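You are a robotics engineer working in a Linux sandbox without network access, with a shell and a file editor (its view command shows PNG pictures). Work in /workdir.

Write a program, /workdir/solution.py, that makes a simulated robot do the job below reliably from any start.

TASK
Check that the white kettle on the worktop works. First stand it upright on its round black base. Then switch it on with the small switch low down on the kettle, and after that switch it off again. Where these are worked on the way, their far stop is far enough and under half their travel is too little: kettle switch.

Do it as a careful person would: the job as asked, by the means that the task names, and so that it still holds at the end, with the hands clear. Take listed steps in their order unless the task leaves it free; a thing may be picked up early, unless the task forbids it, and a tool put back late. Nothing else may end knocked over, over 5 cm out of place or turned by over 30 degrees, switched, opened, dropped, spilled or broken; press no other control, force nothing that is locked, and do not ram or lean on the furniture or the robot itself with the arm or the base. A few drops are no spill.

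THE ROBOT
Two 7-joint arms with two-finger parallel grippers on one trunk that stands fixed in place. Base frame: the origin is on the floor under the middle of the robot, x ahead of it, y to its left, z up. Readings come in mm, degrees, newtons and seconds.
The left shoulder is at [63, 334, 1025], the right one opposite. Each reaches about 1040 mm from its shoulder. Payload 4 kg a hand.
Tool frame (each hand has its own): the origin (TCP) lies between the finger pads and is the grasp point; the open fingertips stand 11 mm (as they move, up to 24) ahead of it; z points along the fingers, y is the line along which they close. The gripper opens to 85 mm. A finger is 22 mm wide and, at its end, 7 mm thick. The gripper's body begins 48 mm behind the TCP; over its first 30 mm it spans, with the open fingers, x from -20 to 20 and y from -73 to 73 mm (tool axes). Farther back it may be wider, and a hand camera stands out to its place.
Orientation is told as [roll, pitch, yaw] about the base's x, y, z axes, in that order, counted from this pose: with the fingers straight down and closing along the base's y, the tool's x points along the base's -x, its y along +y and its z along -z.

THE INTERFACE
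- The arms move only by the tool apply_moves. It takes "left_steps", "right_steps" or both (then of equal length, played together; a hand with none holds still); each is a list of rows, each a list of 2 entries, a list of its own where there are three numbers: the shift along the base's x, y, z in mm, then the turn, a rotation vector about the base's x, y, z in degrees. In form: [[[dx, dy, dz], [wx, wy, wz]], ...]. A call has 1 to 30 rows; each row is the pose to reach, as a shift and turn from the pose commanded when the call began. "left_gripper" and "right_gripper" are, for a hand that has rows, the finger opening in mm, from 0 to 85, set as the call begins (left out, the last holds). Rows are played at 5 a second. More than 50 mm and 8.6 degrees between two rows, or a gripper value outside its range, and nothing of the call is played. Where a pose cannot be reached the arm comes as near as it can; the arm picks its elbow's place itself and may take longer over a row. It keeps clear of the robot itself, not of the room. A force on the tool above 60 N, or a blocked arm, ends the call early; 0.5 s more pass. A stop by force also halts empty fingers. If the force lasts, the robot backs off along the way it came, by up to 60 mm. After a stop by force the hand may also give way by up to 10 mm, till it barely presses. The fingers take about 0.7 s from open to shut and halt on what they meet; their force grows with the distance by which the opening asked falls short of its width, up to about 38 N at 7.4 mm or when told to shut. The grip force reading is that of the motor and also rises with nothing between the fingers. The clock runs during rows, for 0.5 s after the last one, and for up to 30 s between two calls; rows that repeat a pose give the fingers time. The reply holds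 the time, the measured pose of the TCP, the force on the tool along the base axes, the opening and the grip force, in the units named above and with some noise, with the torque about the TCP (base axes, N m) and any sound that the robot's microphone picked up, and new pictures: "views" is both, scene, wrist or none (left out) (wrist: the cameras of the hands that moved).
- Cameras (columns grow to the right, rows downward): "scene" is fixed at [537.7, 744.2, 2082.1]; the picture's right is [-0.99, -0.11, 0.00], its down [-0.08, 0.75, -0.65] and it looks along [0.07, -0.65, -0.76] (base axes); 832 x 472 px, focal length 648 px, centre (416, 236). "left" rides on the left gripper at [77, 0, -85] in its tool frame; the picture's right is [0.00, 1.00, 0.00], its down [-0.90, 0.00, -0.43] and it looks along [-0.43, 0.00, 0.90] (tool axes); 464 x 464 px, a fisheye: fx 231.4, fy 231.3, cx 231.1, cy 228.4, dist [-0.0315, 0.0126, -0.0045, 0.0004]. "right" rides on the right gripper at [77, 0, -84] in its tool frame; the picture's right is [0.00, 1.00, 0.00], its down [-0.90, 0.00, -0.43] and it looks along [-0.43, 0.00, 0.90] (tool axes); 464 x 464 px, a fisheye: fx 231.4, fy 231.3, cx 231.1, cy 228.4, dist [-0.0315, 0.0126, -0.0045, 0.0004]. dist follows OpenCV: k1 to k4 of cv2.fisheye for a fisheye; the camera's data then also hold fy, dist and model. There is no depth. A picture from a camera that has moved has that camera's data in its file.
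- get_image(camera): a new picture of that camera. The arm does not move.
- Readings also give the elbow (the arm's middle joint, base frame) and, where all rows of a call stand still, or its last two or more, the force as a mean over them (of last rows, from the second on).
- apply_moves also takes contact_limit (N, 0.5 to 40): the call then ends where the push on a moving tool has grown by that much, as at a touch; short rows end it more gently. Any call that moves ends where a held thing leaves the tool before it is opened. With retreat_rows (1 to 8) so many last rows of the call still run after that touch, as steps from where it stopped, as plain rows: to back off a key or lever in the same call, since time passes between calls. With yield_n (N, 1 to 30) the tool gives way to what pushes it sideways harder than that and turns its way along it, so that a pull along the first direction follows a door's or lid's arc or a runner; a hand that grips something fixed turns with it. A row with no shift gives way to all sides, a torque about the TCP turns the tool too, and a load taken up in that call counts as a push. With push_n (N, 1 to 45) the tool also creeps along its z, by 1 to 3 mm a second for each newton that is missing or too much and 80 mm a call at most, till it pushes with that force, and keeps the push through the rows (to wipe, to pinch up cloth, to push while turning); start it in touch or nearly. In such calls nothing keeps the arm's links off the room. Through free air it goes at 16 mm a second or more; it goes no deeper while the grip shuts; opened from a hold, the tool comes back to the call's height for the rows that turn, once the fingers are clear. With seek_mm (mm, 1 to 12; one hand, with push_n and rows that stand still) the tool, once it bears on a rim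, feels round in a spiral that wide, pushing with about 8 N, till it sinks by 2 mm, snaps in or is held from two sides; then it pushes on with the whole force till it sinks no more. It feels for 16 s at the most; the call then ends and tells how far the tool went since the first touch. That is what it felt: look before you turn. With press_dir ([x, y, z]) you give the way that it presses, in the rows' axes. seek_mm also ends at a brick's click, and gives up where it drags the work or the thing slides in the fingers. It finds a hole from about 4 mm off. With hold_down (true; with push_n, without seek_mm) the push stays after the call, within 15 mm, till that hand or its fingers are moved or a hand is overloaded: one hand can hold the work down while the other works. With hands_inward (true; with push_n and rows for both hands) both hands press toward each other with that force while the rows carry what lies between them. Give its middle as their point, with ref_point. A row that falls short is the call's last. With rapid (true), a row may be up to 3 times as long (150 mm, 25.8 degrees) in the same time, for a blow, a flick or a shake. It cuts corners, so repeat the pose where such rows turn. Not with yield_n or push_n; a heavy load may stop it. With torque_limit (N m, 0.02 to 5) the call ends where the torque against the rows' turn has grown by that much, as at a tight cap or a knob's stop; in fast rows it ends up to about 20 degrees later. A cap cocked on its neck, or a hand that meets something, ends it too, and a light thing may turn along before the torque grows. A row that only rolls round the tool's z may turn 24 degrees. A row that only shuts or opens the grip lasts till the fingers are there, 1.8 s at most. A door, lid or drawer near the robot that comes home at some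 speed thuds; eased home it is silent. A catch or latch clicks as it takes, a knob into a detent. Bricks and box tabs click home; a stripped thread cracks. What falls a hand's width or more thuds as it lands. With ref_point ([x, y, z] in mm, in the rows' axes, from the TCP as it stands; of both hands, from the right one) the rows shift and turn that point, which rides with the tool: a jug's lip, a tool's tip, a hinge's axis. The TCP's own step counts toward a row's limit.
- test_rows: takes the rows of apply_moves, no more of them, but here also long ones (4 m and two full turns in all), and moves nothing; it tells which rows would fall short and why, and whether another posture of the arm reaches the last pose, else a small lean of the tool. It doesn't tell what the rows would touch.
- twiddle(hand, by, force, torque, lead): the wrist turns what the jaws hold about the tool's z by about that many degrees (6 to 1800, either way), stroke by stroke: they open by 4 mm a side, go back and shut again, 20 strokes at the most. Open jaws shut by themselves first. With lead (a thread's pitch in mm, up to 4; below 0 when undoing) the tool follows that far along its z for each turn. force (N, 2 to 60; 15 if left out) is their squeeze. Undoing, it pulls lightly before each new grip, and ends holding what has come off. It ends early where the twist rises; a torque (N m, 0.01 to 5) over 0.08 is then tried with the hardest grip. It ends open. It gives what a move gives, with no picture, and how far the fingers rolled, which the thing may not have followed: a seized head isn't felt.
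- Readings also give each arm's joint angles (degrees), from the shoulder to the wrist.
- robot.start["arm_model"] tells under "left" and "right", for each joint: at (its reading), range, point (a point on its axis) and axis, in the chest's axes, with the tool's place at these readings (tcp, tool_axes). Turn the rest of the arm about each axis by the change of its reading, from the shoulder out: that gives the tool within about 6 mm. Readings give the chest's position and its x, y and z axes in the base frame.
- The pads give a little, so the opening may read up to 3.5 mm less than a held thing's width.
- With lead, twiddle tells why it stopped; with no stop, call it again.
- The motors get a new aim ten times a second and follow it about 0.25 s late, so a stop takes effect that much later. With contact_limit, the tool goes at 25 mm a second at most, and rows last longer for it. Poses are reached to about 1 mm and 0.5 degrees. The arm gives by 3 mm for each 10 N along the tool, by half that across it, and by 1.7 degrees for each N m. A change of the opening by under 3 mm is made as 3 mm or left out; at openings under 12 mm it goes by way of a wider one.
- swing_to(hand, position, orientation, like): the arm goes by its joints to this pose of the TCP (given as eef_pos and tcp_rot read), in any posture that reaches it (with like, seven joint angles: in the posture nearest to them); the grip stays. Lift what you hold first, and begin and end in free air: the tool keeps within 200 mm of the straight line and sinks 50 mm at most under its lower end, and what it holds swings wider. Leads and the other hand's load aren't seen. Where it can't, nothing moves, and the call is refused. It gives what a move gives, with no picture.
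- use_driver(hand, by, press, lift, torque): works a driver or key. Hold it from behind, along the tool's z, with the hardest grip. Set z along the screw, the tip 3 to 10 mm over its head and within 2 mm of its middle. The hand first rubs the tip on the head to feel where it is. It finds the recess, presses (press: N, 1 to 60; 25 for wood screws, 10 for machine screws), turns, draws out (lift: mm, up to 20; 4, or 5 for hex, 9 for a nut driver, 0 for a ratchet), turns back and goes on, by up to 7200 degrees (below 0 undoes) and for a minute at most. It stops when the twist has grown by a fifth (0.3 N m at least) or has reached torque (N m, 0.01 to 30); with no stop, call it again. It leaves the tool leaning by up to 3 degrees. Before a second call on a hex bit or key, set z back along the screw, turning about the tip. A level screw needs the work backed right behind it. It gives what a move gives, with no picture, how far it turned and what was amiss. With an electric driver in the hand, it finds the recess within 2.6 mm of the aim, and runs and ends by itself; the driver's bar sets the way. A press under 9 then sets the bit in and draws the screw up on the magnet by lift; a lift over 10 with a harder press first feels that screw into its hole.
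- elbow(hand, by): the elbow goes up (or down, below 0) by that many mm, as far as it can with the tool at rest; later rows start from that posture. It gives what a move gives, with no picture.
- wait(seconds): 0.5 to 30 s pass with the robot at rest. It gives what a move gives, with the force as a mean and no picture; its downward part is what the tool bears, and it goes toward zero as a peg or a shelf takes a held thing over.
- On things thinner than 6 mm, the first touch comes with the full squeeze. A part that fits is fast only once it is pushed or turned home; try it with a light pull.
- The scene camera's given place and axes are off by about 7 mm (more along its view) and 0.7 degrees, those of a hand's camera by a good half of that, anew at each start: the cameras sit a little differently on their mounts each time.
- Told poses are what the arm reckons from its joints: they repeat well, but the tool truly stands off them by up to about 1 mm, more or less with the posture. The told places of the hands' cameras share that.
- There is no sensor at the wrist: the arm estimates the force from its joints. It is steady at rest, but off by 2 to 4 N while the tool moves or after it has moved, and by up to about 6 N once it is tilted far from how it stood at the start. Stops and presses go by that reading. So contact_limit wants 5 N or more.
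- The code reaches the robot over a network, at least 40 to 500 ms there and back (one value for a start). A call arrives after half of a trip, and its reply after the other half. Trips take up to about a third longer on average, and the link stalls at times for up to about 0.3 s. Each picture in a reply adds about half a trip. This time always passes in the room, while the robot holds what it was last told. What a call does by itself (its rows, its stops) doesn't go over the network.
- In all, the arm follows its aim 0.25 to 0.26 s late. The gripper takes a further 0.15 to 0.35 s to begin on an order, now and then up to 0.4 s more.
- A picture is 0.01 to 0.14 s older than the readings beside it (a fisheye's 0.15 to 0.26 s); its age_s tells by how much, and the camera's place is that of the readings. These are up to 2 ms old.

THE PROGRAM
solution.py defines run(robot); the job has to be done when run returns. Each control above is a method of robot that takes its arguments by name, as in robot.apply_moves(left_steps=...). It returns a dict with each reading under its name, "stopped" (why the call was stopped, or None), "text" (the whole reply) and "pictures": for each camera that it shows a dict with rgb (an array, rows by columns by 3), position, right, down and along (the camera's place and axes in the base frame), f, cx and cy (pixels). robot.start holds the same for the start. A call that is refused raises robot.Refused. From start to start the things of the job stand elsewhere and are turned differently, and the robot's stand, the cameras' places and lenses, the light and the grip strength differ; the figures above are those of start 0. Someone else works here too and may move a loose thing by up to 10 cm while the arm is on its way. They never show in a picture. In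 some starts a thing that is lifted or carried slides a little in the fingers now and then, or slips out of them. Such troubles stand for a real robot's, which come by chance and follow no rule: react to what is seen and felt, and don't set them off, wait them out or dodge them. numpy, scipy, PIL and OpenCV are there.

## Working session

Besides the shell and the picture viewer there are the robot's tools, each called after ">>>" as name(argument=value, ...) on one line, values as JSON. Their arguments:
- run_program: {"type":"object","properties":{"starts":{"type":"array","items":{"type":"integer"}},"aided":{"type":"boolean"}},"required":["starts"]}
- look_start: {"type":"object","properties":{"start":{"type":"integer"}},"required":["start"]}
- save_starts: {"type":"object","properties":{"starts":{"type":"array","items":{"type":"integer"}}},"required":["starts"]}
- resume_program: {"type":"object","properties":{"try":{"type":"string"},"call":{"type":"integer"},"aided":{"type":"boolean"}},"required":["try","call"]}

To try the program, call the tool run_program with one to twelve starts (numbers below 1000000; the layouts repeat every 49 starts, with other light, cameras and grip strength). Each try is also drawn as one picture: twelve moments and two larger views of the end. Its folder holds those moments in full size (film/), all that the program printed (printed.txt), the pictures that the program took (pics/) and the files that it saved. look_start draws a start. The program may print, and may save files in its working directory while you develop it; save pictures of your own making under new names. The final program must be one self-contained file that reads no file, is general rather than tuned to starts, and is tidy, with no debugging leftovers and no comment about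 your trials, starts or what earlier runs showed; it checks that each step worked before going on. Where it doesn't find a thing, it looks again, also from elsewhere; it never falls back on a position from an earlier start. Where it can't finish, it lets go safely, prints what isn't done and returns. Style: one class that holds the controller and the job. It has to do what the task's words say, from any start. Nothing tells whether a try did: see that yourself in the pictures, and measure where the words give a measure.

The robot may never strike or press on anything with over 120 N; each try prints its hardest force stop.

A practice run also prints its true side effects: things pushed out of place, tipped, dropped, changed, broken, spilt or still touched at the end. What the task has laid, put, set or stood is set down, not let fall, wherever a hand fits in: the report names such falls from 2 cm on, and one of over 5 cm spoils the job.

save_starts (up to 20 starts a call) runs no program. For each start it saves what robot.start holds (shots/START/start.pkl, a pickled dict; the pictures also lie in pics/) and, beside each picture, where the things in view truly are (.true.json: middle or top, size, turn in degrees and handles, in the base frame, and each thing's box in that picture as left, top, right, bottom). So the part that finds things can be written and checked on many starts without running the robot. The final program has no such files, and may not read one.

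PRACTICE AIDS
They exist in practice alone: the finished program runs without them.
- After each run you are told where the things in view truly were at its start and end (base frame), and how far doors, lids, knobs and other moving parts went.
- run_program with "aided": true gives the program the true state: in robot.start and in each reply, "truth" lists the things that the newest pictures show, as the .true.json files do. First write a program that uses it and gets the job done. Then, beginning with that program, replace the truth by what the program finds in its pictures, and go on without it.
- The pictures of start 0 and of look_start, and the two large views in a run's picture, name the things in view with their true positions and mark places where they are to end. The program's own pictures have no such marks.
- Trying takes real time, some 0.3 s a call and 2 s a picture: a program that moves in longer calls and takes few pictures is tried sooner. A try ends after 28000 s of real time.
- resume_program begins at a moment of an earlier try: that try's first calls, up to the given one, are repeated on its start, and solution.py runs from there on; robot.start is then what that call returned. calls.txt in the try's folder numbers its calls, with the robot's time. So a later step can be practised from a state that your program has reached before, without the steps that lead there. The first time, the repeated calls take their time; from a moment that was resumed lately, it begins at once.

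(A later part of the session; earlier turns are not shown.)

```bash
cd /workdir && cat src/job.py
```

```text
# ---------------------------------------------------------------- the job

class KettleCheck:
    """Drives the robot through the job. A step that goes wrong raises RuntimeError and is begun anew."""

    def __init__(self, robot):
        self.robot = robot
        self.state = dict(robot.start)
        self.chance = np.random.default_rng(0)
        self.calibration = fresh_calibration()
        self.things, self.room, self.views = {}, {}, []
        self.switch, self.has_been_on, self.clicks = 0., False, 0
        self.holder, self.in_hand, self.level, self.trail = None, None, 0., []
        self.low, self.off_post = set(), set()

    # ------------------------------------------------------------ readings and moves

    def call(self, control, **arguments):
        reply = getattr(self.robot, control)(**arguments)
        self.state.update(reply)
        self.clicks += any('heard' in row and 'click' in row for row in reply['text'].splitlines())
        return reply

    def reading(self, hand, name):
        return np.array(self.state[f'{hand}_{name}'])

    def tool(self, hand):
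        T = shift(*self.reading(hand, 'eef_pos'))
        T[:3, :3] = Rotation.from_euler('xyz', self.reading(hand, 'tcp_rot'), degrees=True).as_matrix() @ TOOL_DOWN
        return T

    def arm(self, hand):
        return arm_balls(hand, self.tool(hand), self.reading(hand, 'elbow'), self.reading(hand, 'finger_gap'))

    def world(self):
        return {**self.things, **self.room}

    def follow(self, hand, poses, step=32., **options):
        """Moves the tool through the poses. Tells whether it got through without being stopped."""
        poses = route([self.tool(hand), *poses], step, 6.5)[1:]
        for first in range(0, len(poses), 30):
            rows = [np.array(offset(self.tool(hand), pose)).tolist() for pose in poses[first:first + 30]]
            if self.call('apply_moves', **{hand + '_steps': rows}, **options)['stopped']:
                return False
        return True

    def reach(self, hand, poses, **options):
        """Moves the empty hand through the poses, and makes sure that it has arrived."""
        arrived = self.follow(hand, poses, **options)
        if not arrived or np.linalg.norm(offset(self.tool(hand), poses[-1])) > 6:
            raise RuntimeError(f'the {hand} hand did not get where it was sent')

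    def grip(self, hand, gap):
        self.call('apply_moves', **{hand + '_steps': [[[0, 0, 0], [0, 0, 0]]] * 3, hand + '_gripper': gap})
        return float(self.reading(hand, 'finger_gap'))

    def swing(self, hand, goal):
        """Takes an arm through free air to a posture."""
        for attempt in range(4):
            start = self.reading(hand, 'joint angles')
            if abs(start - goal).max() < 3:
                return
            legs = plan_swings(hand, start, goal, self.world(), self.arm(OTHER[hand]), self.chance, attempt == 0)
            try:
                for joints in legs or ():
                    T = arm_pose(hand, joints)[0]
                    if self.call('swing_to', hand=hand, position=T[:3, 3].tolist(), orientation=told_angles(T),
                                 like=joints.tolist())['stopped']:
                        raise RuntimeError(f'the {hand} arm was stopped on its way')
                if legs:
                    return
            except self.robot.Refused:
                continue
        raise RuntimeError(f'the {hand} arm finds no free way')

    def steer_elbow(self, hand, swivel):
        """Swings the elbow about the resting hand. It can be steered only on the side where it is."""
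        now = swivel_of(hand, self.reading(hand, 'joint angles'))
        if abs(swivel - now) > 3 and swivel * now > 0 and abs(swivel) > 10:
            heights = solve_arm(hand, self.tool(hand), np.array([[now], [swivel]]), 1)[1][:, 2]
            if self.call('elbow', hand=hand, by=float(heights[1] - heights[0]))['stopped']:
                raise RuntimeError(f'the {hand} elbow was stopped')

    def park(self, hand, keep_off, choice=0):
        """Takes an arm to a place from where it sees the things and keeps off the given spheres."""
        seen = [self.things[name][:3, 3] for name in ('kettle', 'base') if name in self.things]
        target = np.mean(seen, 0) if seen else np.array([750., 0., WORKTOP])
        keep_off = np.concatenate([keep_off, self.arm(OTHER[hand])])
        postures = lookouts(hand, target, self.world(), keep_off)
        self.swing(hand, postures[choice % len(postures)])
        if self.reading(hand, 'finger_gap') < 84:
            self.grip(hand, 85)

    def stage(self, hand, postures):
        """Clears the other arm out of the way of a run of postures, and takes this arm to the first of them."""
        swept = arm_balls(hand, *arm_pose(hand, postures[::2])[:2], OPEN).reshape(-1, 4)
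        if arm_room(self.arm(OTHER[hand]), {}, swept) < 50 or OTHER[hand] in self.off_post:
            self.park(OTHER[hand], swept)
            self.off_post.discard(OTHER[hand])
        self.off_post.add(hand)
        self.swing(hand, postures[0])
        self.steer_elbow(hand, swivel_of(hand, postures[0]))

    def withdraw(self, hand):
        """Lets go, and takes the hand out of the things by the way with the most room."""
        if self.reading(hand, 'finger_gap') < OPEN - 5:
            self.grip(hand, OPEN)
        ways = [way_out(hand, self.tool(hand), back) for back in (45, 70, 20, 0)]
        rooms = [min(clearance(self.world(), way[2:], OPEN_HAND).min(initial=5), 3) for way in ways]
        self.follow(hand, ways[np.argmax(rooms)][1:], contact_limit=25)
        self.low.discard(hand)

    # ------------------------------------------------------------ looking

    def take_views(self, pictures):
        body = np.concatenate([self.arm(hand) for hand in HANDS] + [SHOULDER_BALLS])
        self.views = [make_view(camera, picture, self.calibration['mounts'][CAMERAS.index(camera)], body)
                      for camera, picture in pictures.items()]
        for view in self.views:
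            if view['camera'] in HANDS and self.reading(view['camera'], 'finger_gap') > 84:
                view['open hand'] = self.tool(view['camera'])

    def freedom(self):
        """How freely the kettle and the base may sit. What stands level on the worktop keeps to that."""
        freedom = {name: LOOSE[name] for name in LOOSE if name in self.things}
        if 'base' in freedom:
            self.things['base'] = standing(*self.things['base'][:2, 3])
        if 'kettle' in freedom and not self.holder:
            kettle = self.things['kettle']
            if abs(kettle[2, 3] - WORKTOP) < 6 and tilt_of(kettle) < 2.5:
                self.things['kettle'], freedom['kettle'] = standing(*kettle[:2, 3], yaw_of(kettle)), (1.5, 0.7)
        return freedom

    def track(self, slack):
        """Brings the kettle and the base up to date with the views. Gives the quality of their fits."""
        freedom = self.freedom()
        things, calibration, quality = fit(self.views, self.things, self.calibration, freedom, self.switch)
        for name in LOOSE:
            if quality.get(name, 0) < GOOD_FIT:
                if name == 'kettle' and self.holder:
                    slips = self.tool(self.holder) @ shift(SLIPS[:, 0]) @ turn('y', SLIPS[:, 1]) @ self.in_hand
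                    pose, found = best_fit(self.views, name, slips, self.things, self.calibration)
                else:
                    pose, found = find(self.views, name, self.things, self.calibration, slack)
                if found > max(quality.get(name, 0) + 0.05, 0.4):
                    self.things[name] = pose
                    freedom = self.freedom()
                    things, calibration, quality = fit(self.views, self.things, self.calibration, freedom, self.switch)
        self.things.update({name: things[name] for name in quality if quality[name] > FAIR_FIT})
        if quality and min(quality.values()) > FAIR_FIT:
            self.calibration = calibration
        return quality

    def spot_obstacles(self, slack, afresh):
        """Finds the toaster and the mug. Each is taken to stay where it was unless it shows clearly better elsewhere."""
        for name in ('toaster', 'mug'):
            old = None if afresh else self.things.get(name)
            areas = [WORK_AREA] if old is None else [old[:2, 3:] + (-reach, reach + 1) for reach in (290, 160)]
            (pose, score), *here = (search(self.views, name, without(self.things, name, 'base'), slack, area)[0] for area in areas)
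            if score > max([0.24] + [score_here + 0.08 for _, score_here in here]):
                self.things[name] = pose

    def look(self, afresh=False):
        """Takes a picture with each camera and finds the things in them."""
        self.take_views({camera: self.call('get_image', camera=camera)['pictures'][camera] for camera in CAMERAS})
        if self.holder:
            self.things['kettle'] = self.tool(self.holder) @ self.in_hand
        slack = {'scene': 10 if afresh else 5, 'left': 5, 'right': 5}
        quality = self.track(slack)
        self.spot_obstacles(slack, afresh)
        if quality.get('kettle', 0) < FAIR_FIT:
            raise RuntimeError('the kettle is not to be seen')
        if self.holder:
            self.in_hand = np.linalg.inv(self.tool(self.holder)) @ self.things['kettle']
        return quality

    def glance(self):
        """Finds what the pictures of the start show, so that the arms can move."""
        self.take_views(self.state['pictures'])
        slack = {'scene': 15, 'left': 5, 'right': 5}
        self.track(slack)
        self.spot_obstacles(slack, True)
        self.room = room_of(self.things)

    def survey(self):
        """Looks from the hands' lookouts, and from other ones until the kettle and the base are found."""
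        for choice in range(4):
            for hand in HANDS:
                self.park(hand, np.zeros((0, 4)), choice)
            self.off_post = set()
            try:
                if self.look(afresh=True).get('base', 0) > FAIR_FIT:
                    self.room = room_of(self.things)
                    return
            except RuntimeError:
                continue
        raise RuntimeError('the kettle and its base were not both found')

    def has_moved(self, before):
        """Whether any of the things stands clearly elsewhere than before."""
        moves = {name: offset(before[name], self.things[name]) for name in before}
        return (np.linalg.norm(moves['kettle'][1]) > 5 or len(before) < len(self.things)
                or any(np.linalg.norm(moved) > (12 if name in LOOSE else 25) for name, (moved, _) in moves.items()))

    def approach(self, plan):
        """Brings the open fingers round a part of the kettle. Gives up where things have moved since the plan."""
        hand, planned = plan['hand'], dict(self.things)
        grasp = switch_grasp(self.switch, plan['dip']) if plan['do'] == 'switch' else plan['grasp']
        self.stage(hand, plan['postures'])
        self.look()
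        if self.has_moved(planned):
            return False
        self.low.add(hand)
        self.reach(hand, way_up(hand, self.things['kettle'] @ grasp @ shift(z=-45))[::-1],
                   contact_limit=10, **{hand + '_gripper': OPEN})
        self.look()
        return not self.has_moved(planned)

    def take(self, hand, grasp, width, what):
        """Puts the fingers round a part of the kettle and shuts them."""
        target = self.things['kettle'] @ grasp
        self.reach(hand, [target @ shift(z=-40), target], contact_limit=10)
        if abs(self.grip(hand, 0) - width) > 4:
            raise RuntimeError(f'the fingers did not close on {what}')

    # ------------------------------------------------------------ standing the kettle on its base

    def is_seated(self):
        """Whether the kettle stands upright in the middle of its base. The cord may lie between them."""
        if not self.things.keys() >= LOOSE.keys():
            return False
        moved = (self.things['kettle'] - seat_of(self.things['base'], 0))[:3, 3]
        return np.hypot(*moved[:2]) < 8 and -4 < moved[2] < 10 and tilt_of(self.things['kettle']) < 5

    def turn_kettle(self, plan):
        hand, angle = plan['hand'], plan['angle']
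        self.take(hand, plan['grasp'], 2 * HANDLE_RADIUS, 'the handle')
        axis, begun = shift(*self.things['kettle'][:3, 3]), self.tool(hand)
        turns = axis @ turn('z', np.linspace(0, angle, int(abs(angle) / 4) + 2)[1:]) @ np.linalg.inv(axis)
        self.follow(hand, turns @ begun, contact_limit=20)
        self.things['kettle'] = self.tool(hand) @ np.linalg.inv(begun) @ self.things['kettle']

    def hang(self, pose):
        """Moves the held kettle to a pose, and makes sure that it is still held and has got there.

        Heights count from the one last asked for, since the arm may sag.
        """
        hand, target = self.holder, pose @ np.linalg.inv(self.in_hand)
        arrived = self.follow(hand, [shift(z=self.tool(hand)[2, 3] - self.level) @ target], 16.)
        self.level, self.things['kettle'] = target[2, 3], self.tool(hand) @ self.in_hand
        if self.reading(hand, 'finger_gap') < 2 * HANDLE_RADIUS - 7:
            self.holder = None
            raise RuntimeError('the kettle slipped out of the fingers')
        short = (pose - self.things['kettle'])[:3, 3]
        over_base = np.linalg.norm((pose - self.things['base'])[:2, 3]) < 100
        if not arrived or np.hypot(*short[:2]) > 8 or (short[2] > 12 and not over_base):
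            raise RuntimeError('the kettle did not get where it was sent')

    def carry_step(self, begin, end):
        """Takes the held kettle from one (pose, swivel) to the next, with the elbow set so that it drifts as planned."""
        hand = self.holder
        path = np.array([self.tool(hand), end[0] @ np.linalg.inv(self.in_hand)])
        drift = np.diff(swivel_of(hand, track_arm(hand, self.reading(hand, 'joint angles')[None], path)[0]))[0]
        self.steer_elbow(hand, (begin[1] + end[1] - drift) / 2)
        self.hang(end[0])

    def carry_kettle(self, plan):
        hand, stations, planned = plan['hand'], list(zip(plan['route'], plan['swivels'])), dict(self.things)
        self.take(hand, CARRY_GRASP, 2 * HANDLE_RADIUS, 'the handle')
        self.steer_elbow(hand, stations[0][1])
        self.holder, self.in_hand, self.level = hand, np.linalg.inv(self.tool(hand)) @ self.things['kettle'], self.tool(hand)[2, 3]
        self.has_been_on, self.trail = False, stations[:1]
        self.hang(stations[0][0])
        for count, station in enumerate(stations[1:]):
            if count % 5 == 0:
                self.look()
                if self.has_moved({**planned, 'kettle': self.things['kettle']}):
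                    raise RuntimeError('a thing has been moved while the kettle was on its way')
            self.trail.append(station)
            self.carry_step(*self.trail[-2:])
        self.steer_elbow(hand, stations[-1][1])
        if plan['onto base']:
            self.centre_kettle(yaw_of(stations[-1][0]))
        self.set_down()

    def centre_kettle(self, yaw):
        """Brings the held kettle level over the middle of its base."""
        for tolerance in (1.2, 1.5, 2, 3, 5):
            self.look()
            above = standing(*self.things['base'][:2, 3], yaw, CARRY_HEIGHT - 4)
            moved, turned = offset(self.things['kettle'], above)
            if np.hypot(*moved[:2]) < tolerance and np.hypot(*turned[:2]) < tolerance:
                return
            if np.hypot(*moved[:2]) > 30:
                break
            self.hang(above)
        raise RuntimeError('the kettle does not come to rest over its base')

    def set_down(self):
        """Lowers the held kettle until it stands."""
        hand, self.holder = self.holder, None
        self.follow(hand, [shift(z=-CARRY_HEIGHT - 25) @ self.tool(hand)], 3., contact_limit=8)
        self.things['kettle'] = self.tool(hand) @ self.in_hand

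    def put_back(self):
        """Takes the held kettle back along its trail until it can stand freely, and sets it down."""
        others = without(self.things, 'kettle')
        with contextlib.suppress(RuntimeError):
            while len(self.trail) > 1 and clearance(others, shift(z=-CARRY_HEIGHT) @ self.things['kettle'], KETTLE_BALLS) < 8:
                self.carry_step(self.trail.pop(), self.trail[-1])
        if self.holder:
            self.set_down()

    # ------------------------------------------------------------ the switch

    def read_switch(self):
        """Looks which way the switch stands. Where the pictures leave that open, it is taken to stand as expected."""
        on, off = (switch_match(self.views, self.things, angle) for angle in (SWITCH_TRAVEL, 0.))
        if abs(on - off) > 0.08:
            self.switch = SWITCH_TRAVEL if on > off else 0.

    def flip(self, hand, dip):
        """Pinches the paddle and turns it about its pivot to its other stop."""
        goal = SWITCH_TRAVEL - self.switch
        self.take(hand, switch_grasp(self.switch, dip), 25.5, 'the switch')
        pivot, clicks = self.things['kettle'] @ switch_frame(0), self.clicks
        way, force = np.sign(goal - self.switch), self.reading(hand, 'wrist_force')
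        for angle in (4, 4, 3, 3, 2, 2, 2):
            self.follow(hand, [pivot @ turn('y', way * angle) @ np.linalg.inv(pivot) @ self.tool(hand)])
            if self.clicks > clicks or way * (self.reading(hand, 'wrist_force') - force)[2] > 12:
                break
        self.grip(hand, OPEN)
        self.follow(hand, [self.things['kettle'] @ switch_grasp(goal, dip) @ shift(z=-45)])
        if self.clicks > clicks:
            self.switch = goal
        self.look()
        self.read_switch()
        if self.switch != goal:
            raise RuntimeError('the switch did not flip')

    def work_switch(self, plan):
        self.read_switch()
        while self.is_seated() and (self.switch or not self.has_been_on):
            self.flip(plan['hand'], plan['dip'])
            self.has_been_on = self.has_been_on or bool(self.switch)

    # ------------------------------------------------------------ the whole job

    def left_to_do(self):
        steps = {'stand the kettle on its base': not self.is_seated(), 'switch it on': not self.has_been_on,
                 'switch it off': self.switch or not self.has_been_on}
        return [step for step, is_open in steps.items() if is_open]

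    def advance(self):
        """Plans the next step from what is seen, takes it, and looks at what has come of it."""
        plan = plan_next(self.world(), self.is_seated())
        if not plan:
            raise RuntimeError('the hands find no way to reach the kettle')
        if self.approach(plan):
            {'turn': self.turn_kettle, 'carry': self.carry_kettle, 'switch': self.work_switch}[plan['do']](plan)
        if self.low:
            self.let_go()
            self.look()

    def let_go(self):
        """Puts down what is held, and takes the hands up out of the things."""
        if self.holder:
            self.put_back()
        for hand in list(self.low):
            self.withdraw(hand)

    def run(self):
        self.glance()
        lost, setbacks = True, 0
        for _ in range(30):
            try:
                if lost:
                    self.survey()
                lost = False
                if not self.left_to_do():
                    print('The kettle stands on its base and has been switched on and off.')
                    return
                self.advance()
            except (RuntimeError, self.robot.Refused) as trouble:
                print('Setback:', trouble)
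                self.let_go()
                lost, setbacks = True, setbacks + 1
                if setbacks > 3:
                    break
        print('Not done:', ', '.join(self.left_to_do()))


def run(robot):
    KettleCheck(robot).run()
```

```bash
cd /workdir && sed -n 36,135p src/see.py; cat dev/debug.py dev/truth.py dev/rt.py dev/t2.py dev/common.py
```

```text
              (UNKNOWN, place(turn('z', -110), gauge)),
              (DARK, place(hinge, block((25, 54), (-12.6, 12.6), (-2.3, 1)))),
              (UNKNOWN, place(hinge, block((4, 20), (-5, 5), (-3, 3))))]
    sin, cos = np.sin(np.radians(np.linspace(0, 90, 5))), np.cos(np.radians(np.linspace(0, 90, 5)))
    spine_x = np.concatenate([[66], 96.2 + 25.7 * sin, 93.5 + 33 * cos, [78]])
    spine_z = np.concatenate([[178.7], 153 + 25.7 * cos, 73.4 - 33 * sin, [40.4]])
    heading = [90, 90, 112.5, 135, 157.5, 178, 180, 202.5, 225, 247.5, 270, 270]
    hoops = place(shift(spine_x, 0, spine_z) @ turn('y', heading), ring(1, 0, count=20) * [11, 11.4, 1])
    return pieces + [(DARK, np.concatenate(pair)) for pair in zip(hoops, hoops[1:])]


def pieces_of(name, switch):
    if name == 'kettle':
        return kettle_pieces(switch)
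    if name == 'base':
        return [(DARK, np.concatenate([ring(90.1, 1), ring(90.1, 21.6)]))]
    if name == 'mug':
        return [(UNKNOWN, np.concatenate([ring(46, 0, count=12), ring(46, 98, count=12)]))]
    return [(PLAIN, block((-135, 135), (-85, 85), (0, 190)))]


def marks(points, weight, kind):
    """Marks (x, y, z, weight, kind). The kind is a tint, or the bearing from an edge's dark side to its light side."""
    kinds = np.broadcast_to(kind, len(points))
    return [(*point, weight / len(points), kind) for point, kind in zip(points, kinds)]


def rim_marks(radius, z, weight):
    return marks(ring(radius, z, count=24), weight, np.arange(24) * 15.)


def bar_marks(xs, y, half_width, z, weight, bearing=0.):
    """Both long edges of a dark bar."""
    sides = [(side, block(np.linspace(*xs, 5), [y + side * half_width], [z])) for side in (1, -1)]
    return [mark for side, points in sides for mark in marks(place(turn('z', bearing), points), weight / 2, bearing + 90. * side)]


def template(name):
    """The yaws to try, the marks that do not turn with the thing and those that do."""
    if name == 'kettle':
        return (np.arange(0, 360, 7.5), rim_marks(59, 198, .5) + marks(ring(48, 198, count=8), .15, 'dark')
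                + marks(ring(76, 198, count=8), -.15, 'dark'),
                bar_marks((76, 116), 0, 11, 178, .3) + bar_marks((102, 122), 0, 13, 22, .1, SWITCH_BEARING))
    if name == 'base':
        return [0], (rim_marks(92, 11, .5) + marks(ring(72, 16, count=16), .5, 'dark')
                     + marks(ring(112, 11, count=16), -.4, 'dark')), []
    if name == 'mug':
        walls = [mark for z in (10, 35, 60) for mark in marks(ring(30, z, count=8), .33, 'green')]
        return (np.arange(0, 360, 15), walls + marks(ring(58, 35, count=12), -.5, 'green'),
                marks(block((58, 64, 70), [0], [60]), .2, 'green') + marks(block((58, 70), (-18, 18), [60]), -.4, 'green'))
    slots = [mark for y in (-28, 28) for mark in bar_marks((-65, 65), y, 16, 190, .3)]
    ends = [mark for side in (1, -1) for mark in marks(block([84 * side], (-35, -21, 21, 35), [190]), .1, 90. - 90 * side)]
    return np.arange(-90, 90, 5), [], (slots + ends + marks(block((-60, 0, 60), (-28, 28), [190]), .2, 'dark')
                                      + marks(block((-60, 0, 60), (-70, 70), [190]), -.2, 'dark'))


# ---------------------------------------------------------------- pictures

def pixels(view, p):
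    """Where points of the camera's frame appear in the picture."""
    lens = view['lens']
    if lens.get('model') != 'fisheye':
        return p[..., :2] / np.maximum(p[..., 2:], 1) * lens['f'] + (lens['cx'], lens['cy'])
    off = np.linalg.norm(p[..., :2], axis=-1, keepdims=True) + 1e-9
    angle = np.minimum(np.arctan2(off, p[..., 2:]), 1.6)
    angle = angle * np.polyval(list(lens['dist'])[::-1] + [1], angle ** 2)
    return p[..., :2] / off * angle * (lens['f'], lens['fy']) + (lens['cx'], lens['cy'])


def sample(image, spots, outside=0, smooth=True):
    flat = spots.reshape(len(spots), -1, 2).astype(np.float32)
    values = cv2.remap(image, flat, None, cv2.INTER_LINEAR if smooth else cv2.INTER_NEAREST,
                       borderMode=cv2.BORDER_CONSTANT, borderValue=outside)
    return values.reshape(spots.shape[:-1])


def nudged(T, change):
    return T @ shift(*change[:3]) @ spin(change[3:6])


def make_view(camera, picture, mount, robot_balls):
    """A picture with its camera's pose, its tints and a mask of where the robot hides nothing."""
    told = np.eye(4)
    told[:3] = np.array([picture[key] for key in ('right', 'down', 'along', 'position')]).T
    told[:3, :3] = Rotation.from_matrix(told[:3, :3]).as_matrix()
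    rgb = picture['rgb'].astype(np.float32)
    view = {'camera': camera, 'lens': picture, 'told': told, 'pose': nudged(told, mount),
            'gray': cv2.GaussianBlur(rgb.mean(2), (0, 0), 0.6)}
    free = np.ones(rgb.shape[:2], np.uint8)
    if picture.get('model') == 'fisheye':
        free = cv2.circle(0 * free, (int(picture['cx']), int(picture['cy'])), int(1.04 * picture['f']), 1, -1)
        free[int(picture['cy'] + 0.54 * picture['fy']):] = 0
    for centre, radius in zip(local(view['pose'], robot_balls[:, :3]), robot_balls[:, 3] + 3):
        distance = np.linalg.norm(centre)
        if centre[2] > 0 and distance > radius + 15:
            across = unit(np.cross(centre, (0.1, 1, 0)))
            rim = ring(radius * distance / np.sqrt(distance ** 2 - radius ** 2), 0, count=12)
            rim = centre + rim[:, :1] * across + rim[:, 1:2] * np.cross(unit(centre), across)
            cv2.fillPoly(free, [np.clip(pixels(view, rim), -3000, 3000).round().astype(np.int32)], 0)
    view['free'] = free = cv2.morphologyEx(free, cv2.MORPH_OPEN, np.ones((13, 13)))


import pickle,time,traceback
class Dbg(KettleCheck):
    def __init__(s,robot):
        s.T={}; s.shots=[]; s.logf=open('log.txt','w'); super().__init__(robot); s.note(robot.start)
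    def log(s,*a): print(f"{s.state['time']:6.1f}",*a,file=s.logf,flush=True)
    def note(s,o):
        for x in o.get('truth') or []:
            n=x['name']
            if n=='kettle base' and 'top' not in x: n='base body'
            s.T[n]=x
    def call(s,control,**a):
        try: o=super().call(control,**a)
        except s.robot.Refused as e: s.log('REFUSED',control,str(e)[:200],a.get('hand'),np.round(a.get('like',[])),'from',[np.round(s.state[h+'_joint angles']) for h in HANDS]); raise
        s.note(o)
        if control!='get_image':
            h=a.get('hand') or ('left' if 'left_steps' in a else 'right')
            ex=[l for l in o['text'].split('\n') if not l.startswith(('left_','right_','time','chest','taken')) and 'joints allow a turn' not in l]
            s.log(' ',control[:5],h[0],len(a.get(h+'_steps',[])),np.round(o[h+'_eef_pos']).astype(int),'F',o[h+'_wrist_force'],'g',o[h+'_finger_gap'],'q',np.round(o[h+'_joint angles']).astype(int),'s%.0f'%swivel_of(h,np.array(o[h+'_joint angles'])),'t%.0f'%load_room(h,np.array(o[h+'_joint angles'])) if s.holder else '',('like',np.round(a['like']).astype(int)) if 'like' in a and abs(np.array(a['like'])-o[h+'_joint angles']).max()>6 else '',' | '.join(e[:100].replace('the force on the tool changed by as much as was asked; the commanded pose now lies','touch') for e in ex))
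        return o
    def take_views(s,pictures):
        super().take_views(pictures)
        s.shots.append(dict(pictures=pictures,state={k:v for k,v in s.state.items() if k not in('pictures','truth')},things=dict(s.things),cal=s.calibration,truth=dict(s.T),switch=s.switch,holder=s.holder,in_hand=s.in_hand,room=s.room))
    def track(s,slack):
        t=time.process_time(); q=super().track(slack); W=truth_world(s.T)
        out=[]
        for n in ('kettle','base'):
            if n in s.things:
                P=s.things[n]; e=''
                if n in W: e=' err'+str(np.r_[(P-W[n])[:3,3],wrap(yaw_of(P)-yaw_of(W[n])) if n=='kettle' else 0].round(1))
                out.append(f"{n[0]} q{q.get(n,0):.2f} {P[:3,3].round(1)} y{yaw_of(P):.0f} t{tilt_of(P):.1f}{e}")
        s.log(f'LOOK{len(s.shots)-1}',' ; '.join(out),f"tt{s.T.get('kettle',{}).get('tilt')} {time.process_time()-t:.1f}s"); return q
    def spot_obstacles(s,slack,afresh):
        old=dict(s.things); super().spot_obstacles(slack,afresh); W=truth_world(s.T)
        for n in ('toaster','mug'):
            if n in s.things and s.things[n] is not old.get(n): s.log('   spot',n,s.things[n][:2,3],yaw_of(s.things[n]).round(),'true',(W[n][:2,3].round(),yaw_of(W[n]).round()) if n in W else '')
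    def approach(s,plan):
        s.log('PLAN',plan['hand'],'turn %.0f lean %.0f'%(plan['angle'],np.degrees(np.arcsin(abs(plan['grasp'][2,1])))) if plan['do']=='turn' else 'carry to %.0f n%d %s'%(yaw_of(plan['route'][-1]),len(plan['route']),plan['onto base']) if plan['do']=='carry' else 'switch dip %d'%plan['dip'],np.round(plan['postures'][0]),plan.get('swivels',np.array([])).round().astype(int).tolist())
        r=super().approach(plan)
        if not r: s.log('MOVED')
        return r
    def read_switch(s):
        super().read_switch(); s.log('SWITCH',[round(float(switch_match(s.views,s.things,a)),2) for a in (0,7,14)],'true',s.T.get('kettle switch',{}).get('now'))
    def let_go(s):
        e=traceback.format_exc().strip().split('\n')[-1]
        if e!='NoneType: None': s.log('SETBACK',e)
        super().let_go()
def run(robot):
    d=Dbg(robot)
    try: d.run()
    finally: pickle.dump(d.shots,open('shots.pkl','wb'))
def truth_world(T):
    W={}
    if 'kettle' in T:
        k=T['kettle']; a=np.radians(k['yaw'])
        W['kettle']=standing(k['centre'][0]-31*np.cos(a),k['centre'][1]-31*np.sin(a),k['yaw'],k['centre'][2]-1008)
    if 'kettle base' in T: W['base']=standing(*T['kettle base']['top'][:2])
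    elif 'base body' in T: W['base']=standing(*T['base body']['centre'][:2])
    if 'mug' in T:
        k=T['mug']; a=np.radians(k['yaw'])
        W['mug']=standing(k['centre'][0]-19*np.cos(a),k['centre'][1]-19*np.sin(a),k['yaw'])
    if 'toaster' in T: W['toaster']=standing(*T['toaster']['centre'][:2],T['toaster']['yaw']+90)
    elif 'toaster browning dial' in T:
        d=T['toaster browning dial']; yaw=np.degrees(np.arctan2(d['axis'][1],d['axis'][0]))
        W['toaster']=standing(*d['centre'][:2],yaw)@shift(141,30,0)
    elif 'toaster lever' in T:
        d=T['toaster lever']; h=np.array(d['handles'][0]);c=np.array(d['centre']); yaw=np.degrees(np.arctan2(*(c-h)[1::-1]))
        W['toaster']=standing(*c[:2],yaw)@shift(31,0,0)
    return W
exec(open('/workdir/dev/vt.py').read())
for f in ('src/plan.py','src/job.py'): exec(compile(open('/workdir/'+f).read(),f,'exec'))
np.set_printoptions(suppress=True,precision=2,linewidth=200)
def shots(run): return pickle.load(open(f'/workdir/runs/{run}/shots.pkl','rb'))
def jobat(sh):
    class R: pass
    r=R(); r.start={**sh['state'],'pictures':sh['pictures']}; j=KettleCheck(r)
    j.things=dict(sh['things']); j.calibration=sh['cal']; j.switch=sh['switch']; j.holder=sh['holder']; j.in_hand=sh['in_hand']; j.room=sh['room']
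    j.take_views(sh['pictures']); return j
def dip(T): return -np.degrees(np.arcsin(T[2,2]))
exec(open('/workdir/dev/rt.py').read())
from common import crop
ims=[];lab=[]
for run in sys.argv[1:]:
    for i,sh in enumerate(shots(run)):
        st=sh['state']
        for h in HANDS:
            if st[h+'_eef_pos'][2]<1010:
                K=sh['things']['kettle']; P=place(K@switch_frame(0),np.array([(30,0,0)]))[0]
                ims.append(crop(sh['pictures'][h],P,45,220)); lab.append(f"{run.split('start')[1]}:{i} {sh['truth'].get('kettle switch',{}).get('now')}")
mont(ims,6,1,'/workdir/out/a.png',lab)
import json,pickle,numpy as np,os,cv2,sys
sys.path.insert(0,'/workdir/dev')
from mont import mont
def load(s):
    d=pickle.load(open(f'/workdir/shots/{s}/start.pkl','rb'))
    T={}
    for c in ('left','right','scene'):
        for t in json.load(open(f'/workdir/shots/{s}/pics/000_{c}.true.json'))['things']:
            n=t['name']
            if n=='kettle base' and 'top' not in t: n='base body'
            T[n]=t
    return d,T
def proj(c,P):
    P=np.asarray(P,float)-np.array(c['position'])
    x=P@np.array(c['right']);y=P@np.array(c['down']);z=P@np.array(c['along'])
    if c.get('model')=='fisheye':
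        r=np.hypot(x,y)+1e-9;t=np.arctan2(r,z);k=c['dist']
        td=t*(1+k[0]*t**2+k[1]*t**4+k[2]*t**6+k[3]*t**8)
        return np.stack([c['cx']+c['f']*td*x/r,c['cy']+c['fy']*td*y/r],-1)
    return np.stack([c['cx']+c['f']*x/z,c['cy']+c['f']*y/z],-1)
def crop(c,P,half_mm,size=240):
    uv=proj(c,P); d=np.linalg.norm(np.array(P)-c['position']); h=half_mm*c['f']/d
    s=size/(2*h)
    M=np.array([[s,0,size/2-s*uv[0]],[0,s,size/2-s*uv[1]]])
    return cv2.warpAffine(c['rgb'][...,::-1].copy(),M,(size,size),flags=cv2.INTER_CUBIC)
def hd(a): a=np.radians(a); return np.array([np.cos(a),np.sin(a),0])
Z=np.array([0,0,1.])
def kpose(T):
    k=T['kettle']; return np.array(k['centre'])-31*hd(k['yaw'])-98*Z,k['yaw']
def rect(c,O,u,v,ur,vr,s=3,grid=20,gam=0.7):
    U,V=np.meshgrid(np.arange(ur[0]*s,ur[1]*s)/s,np.arange(vr[1]*s,vr[0]*s,-1)/s)
    uv=proj(c,O+U[...,None]*u+V[...,None]*v).astype(np.float32)
    im=cv2.remap(c['rgb'][...,::-1].copy(),uv[...,0],uv[...,1],cv2.INTER_CUBIC)
    im=(255*(im/255.)**gam).astype(np.uint8)
    if grid:
        o=im.copy()
        for x in range(-400,400,grid):
            if ur[0]<=x<ur[1]:
                X=int((x-ur[0])*s); cv2.line(o,(X,0),(X,im.shape[0]),(0,0,255),1); cv2.putText(im,str(x),(X,im.shape[0]-4),0,0.35,(0,255,255),1)
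            if vr[0]<x<=vr[1]:
                Y=int((vr[1]-x)*s); cv2.line(o,(0,Y),(im.shape[1],Y),(0,0,255),1); cv2.putText(im,str(x),(0,Y),0,0.35,(0,255,255),1)
        im=cv2.addWeighted(im,0.7,o,0.3,0)
    return im
```

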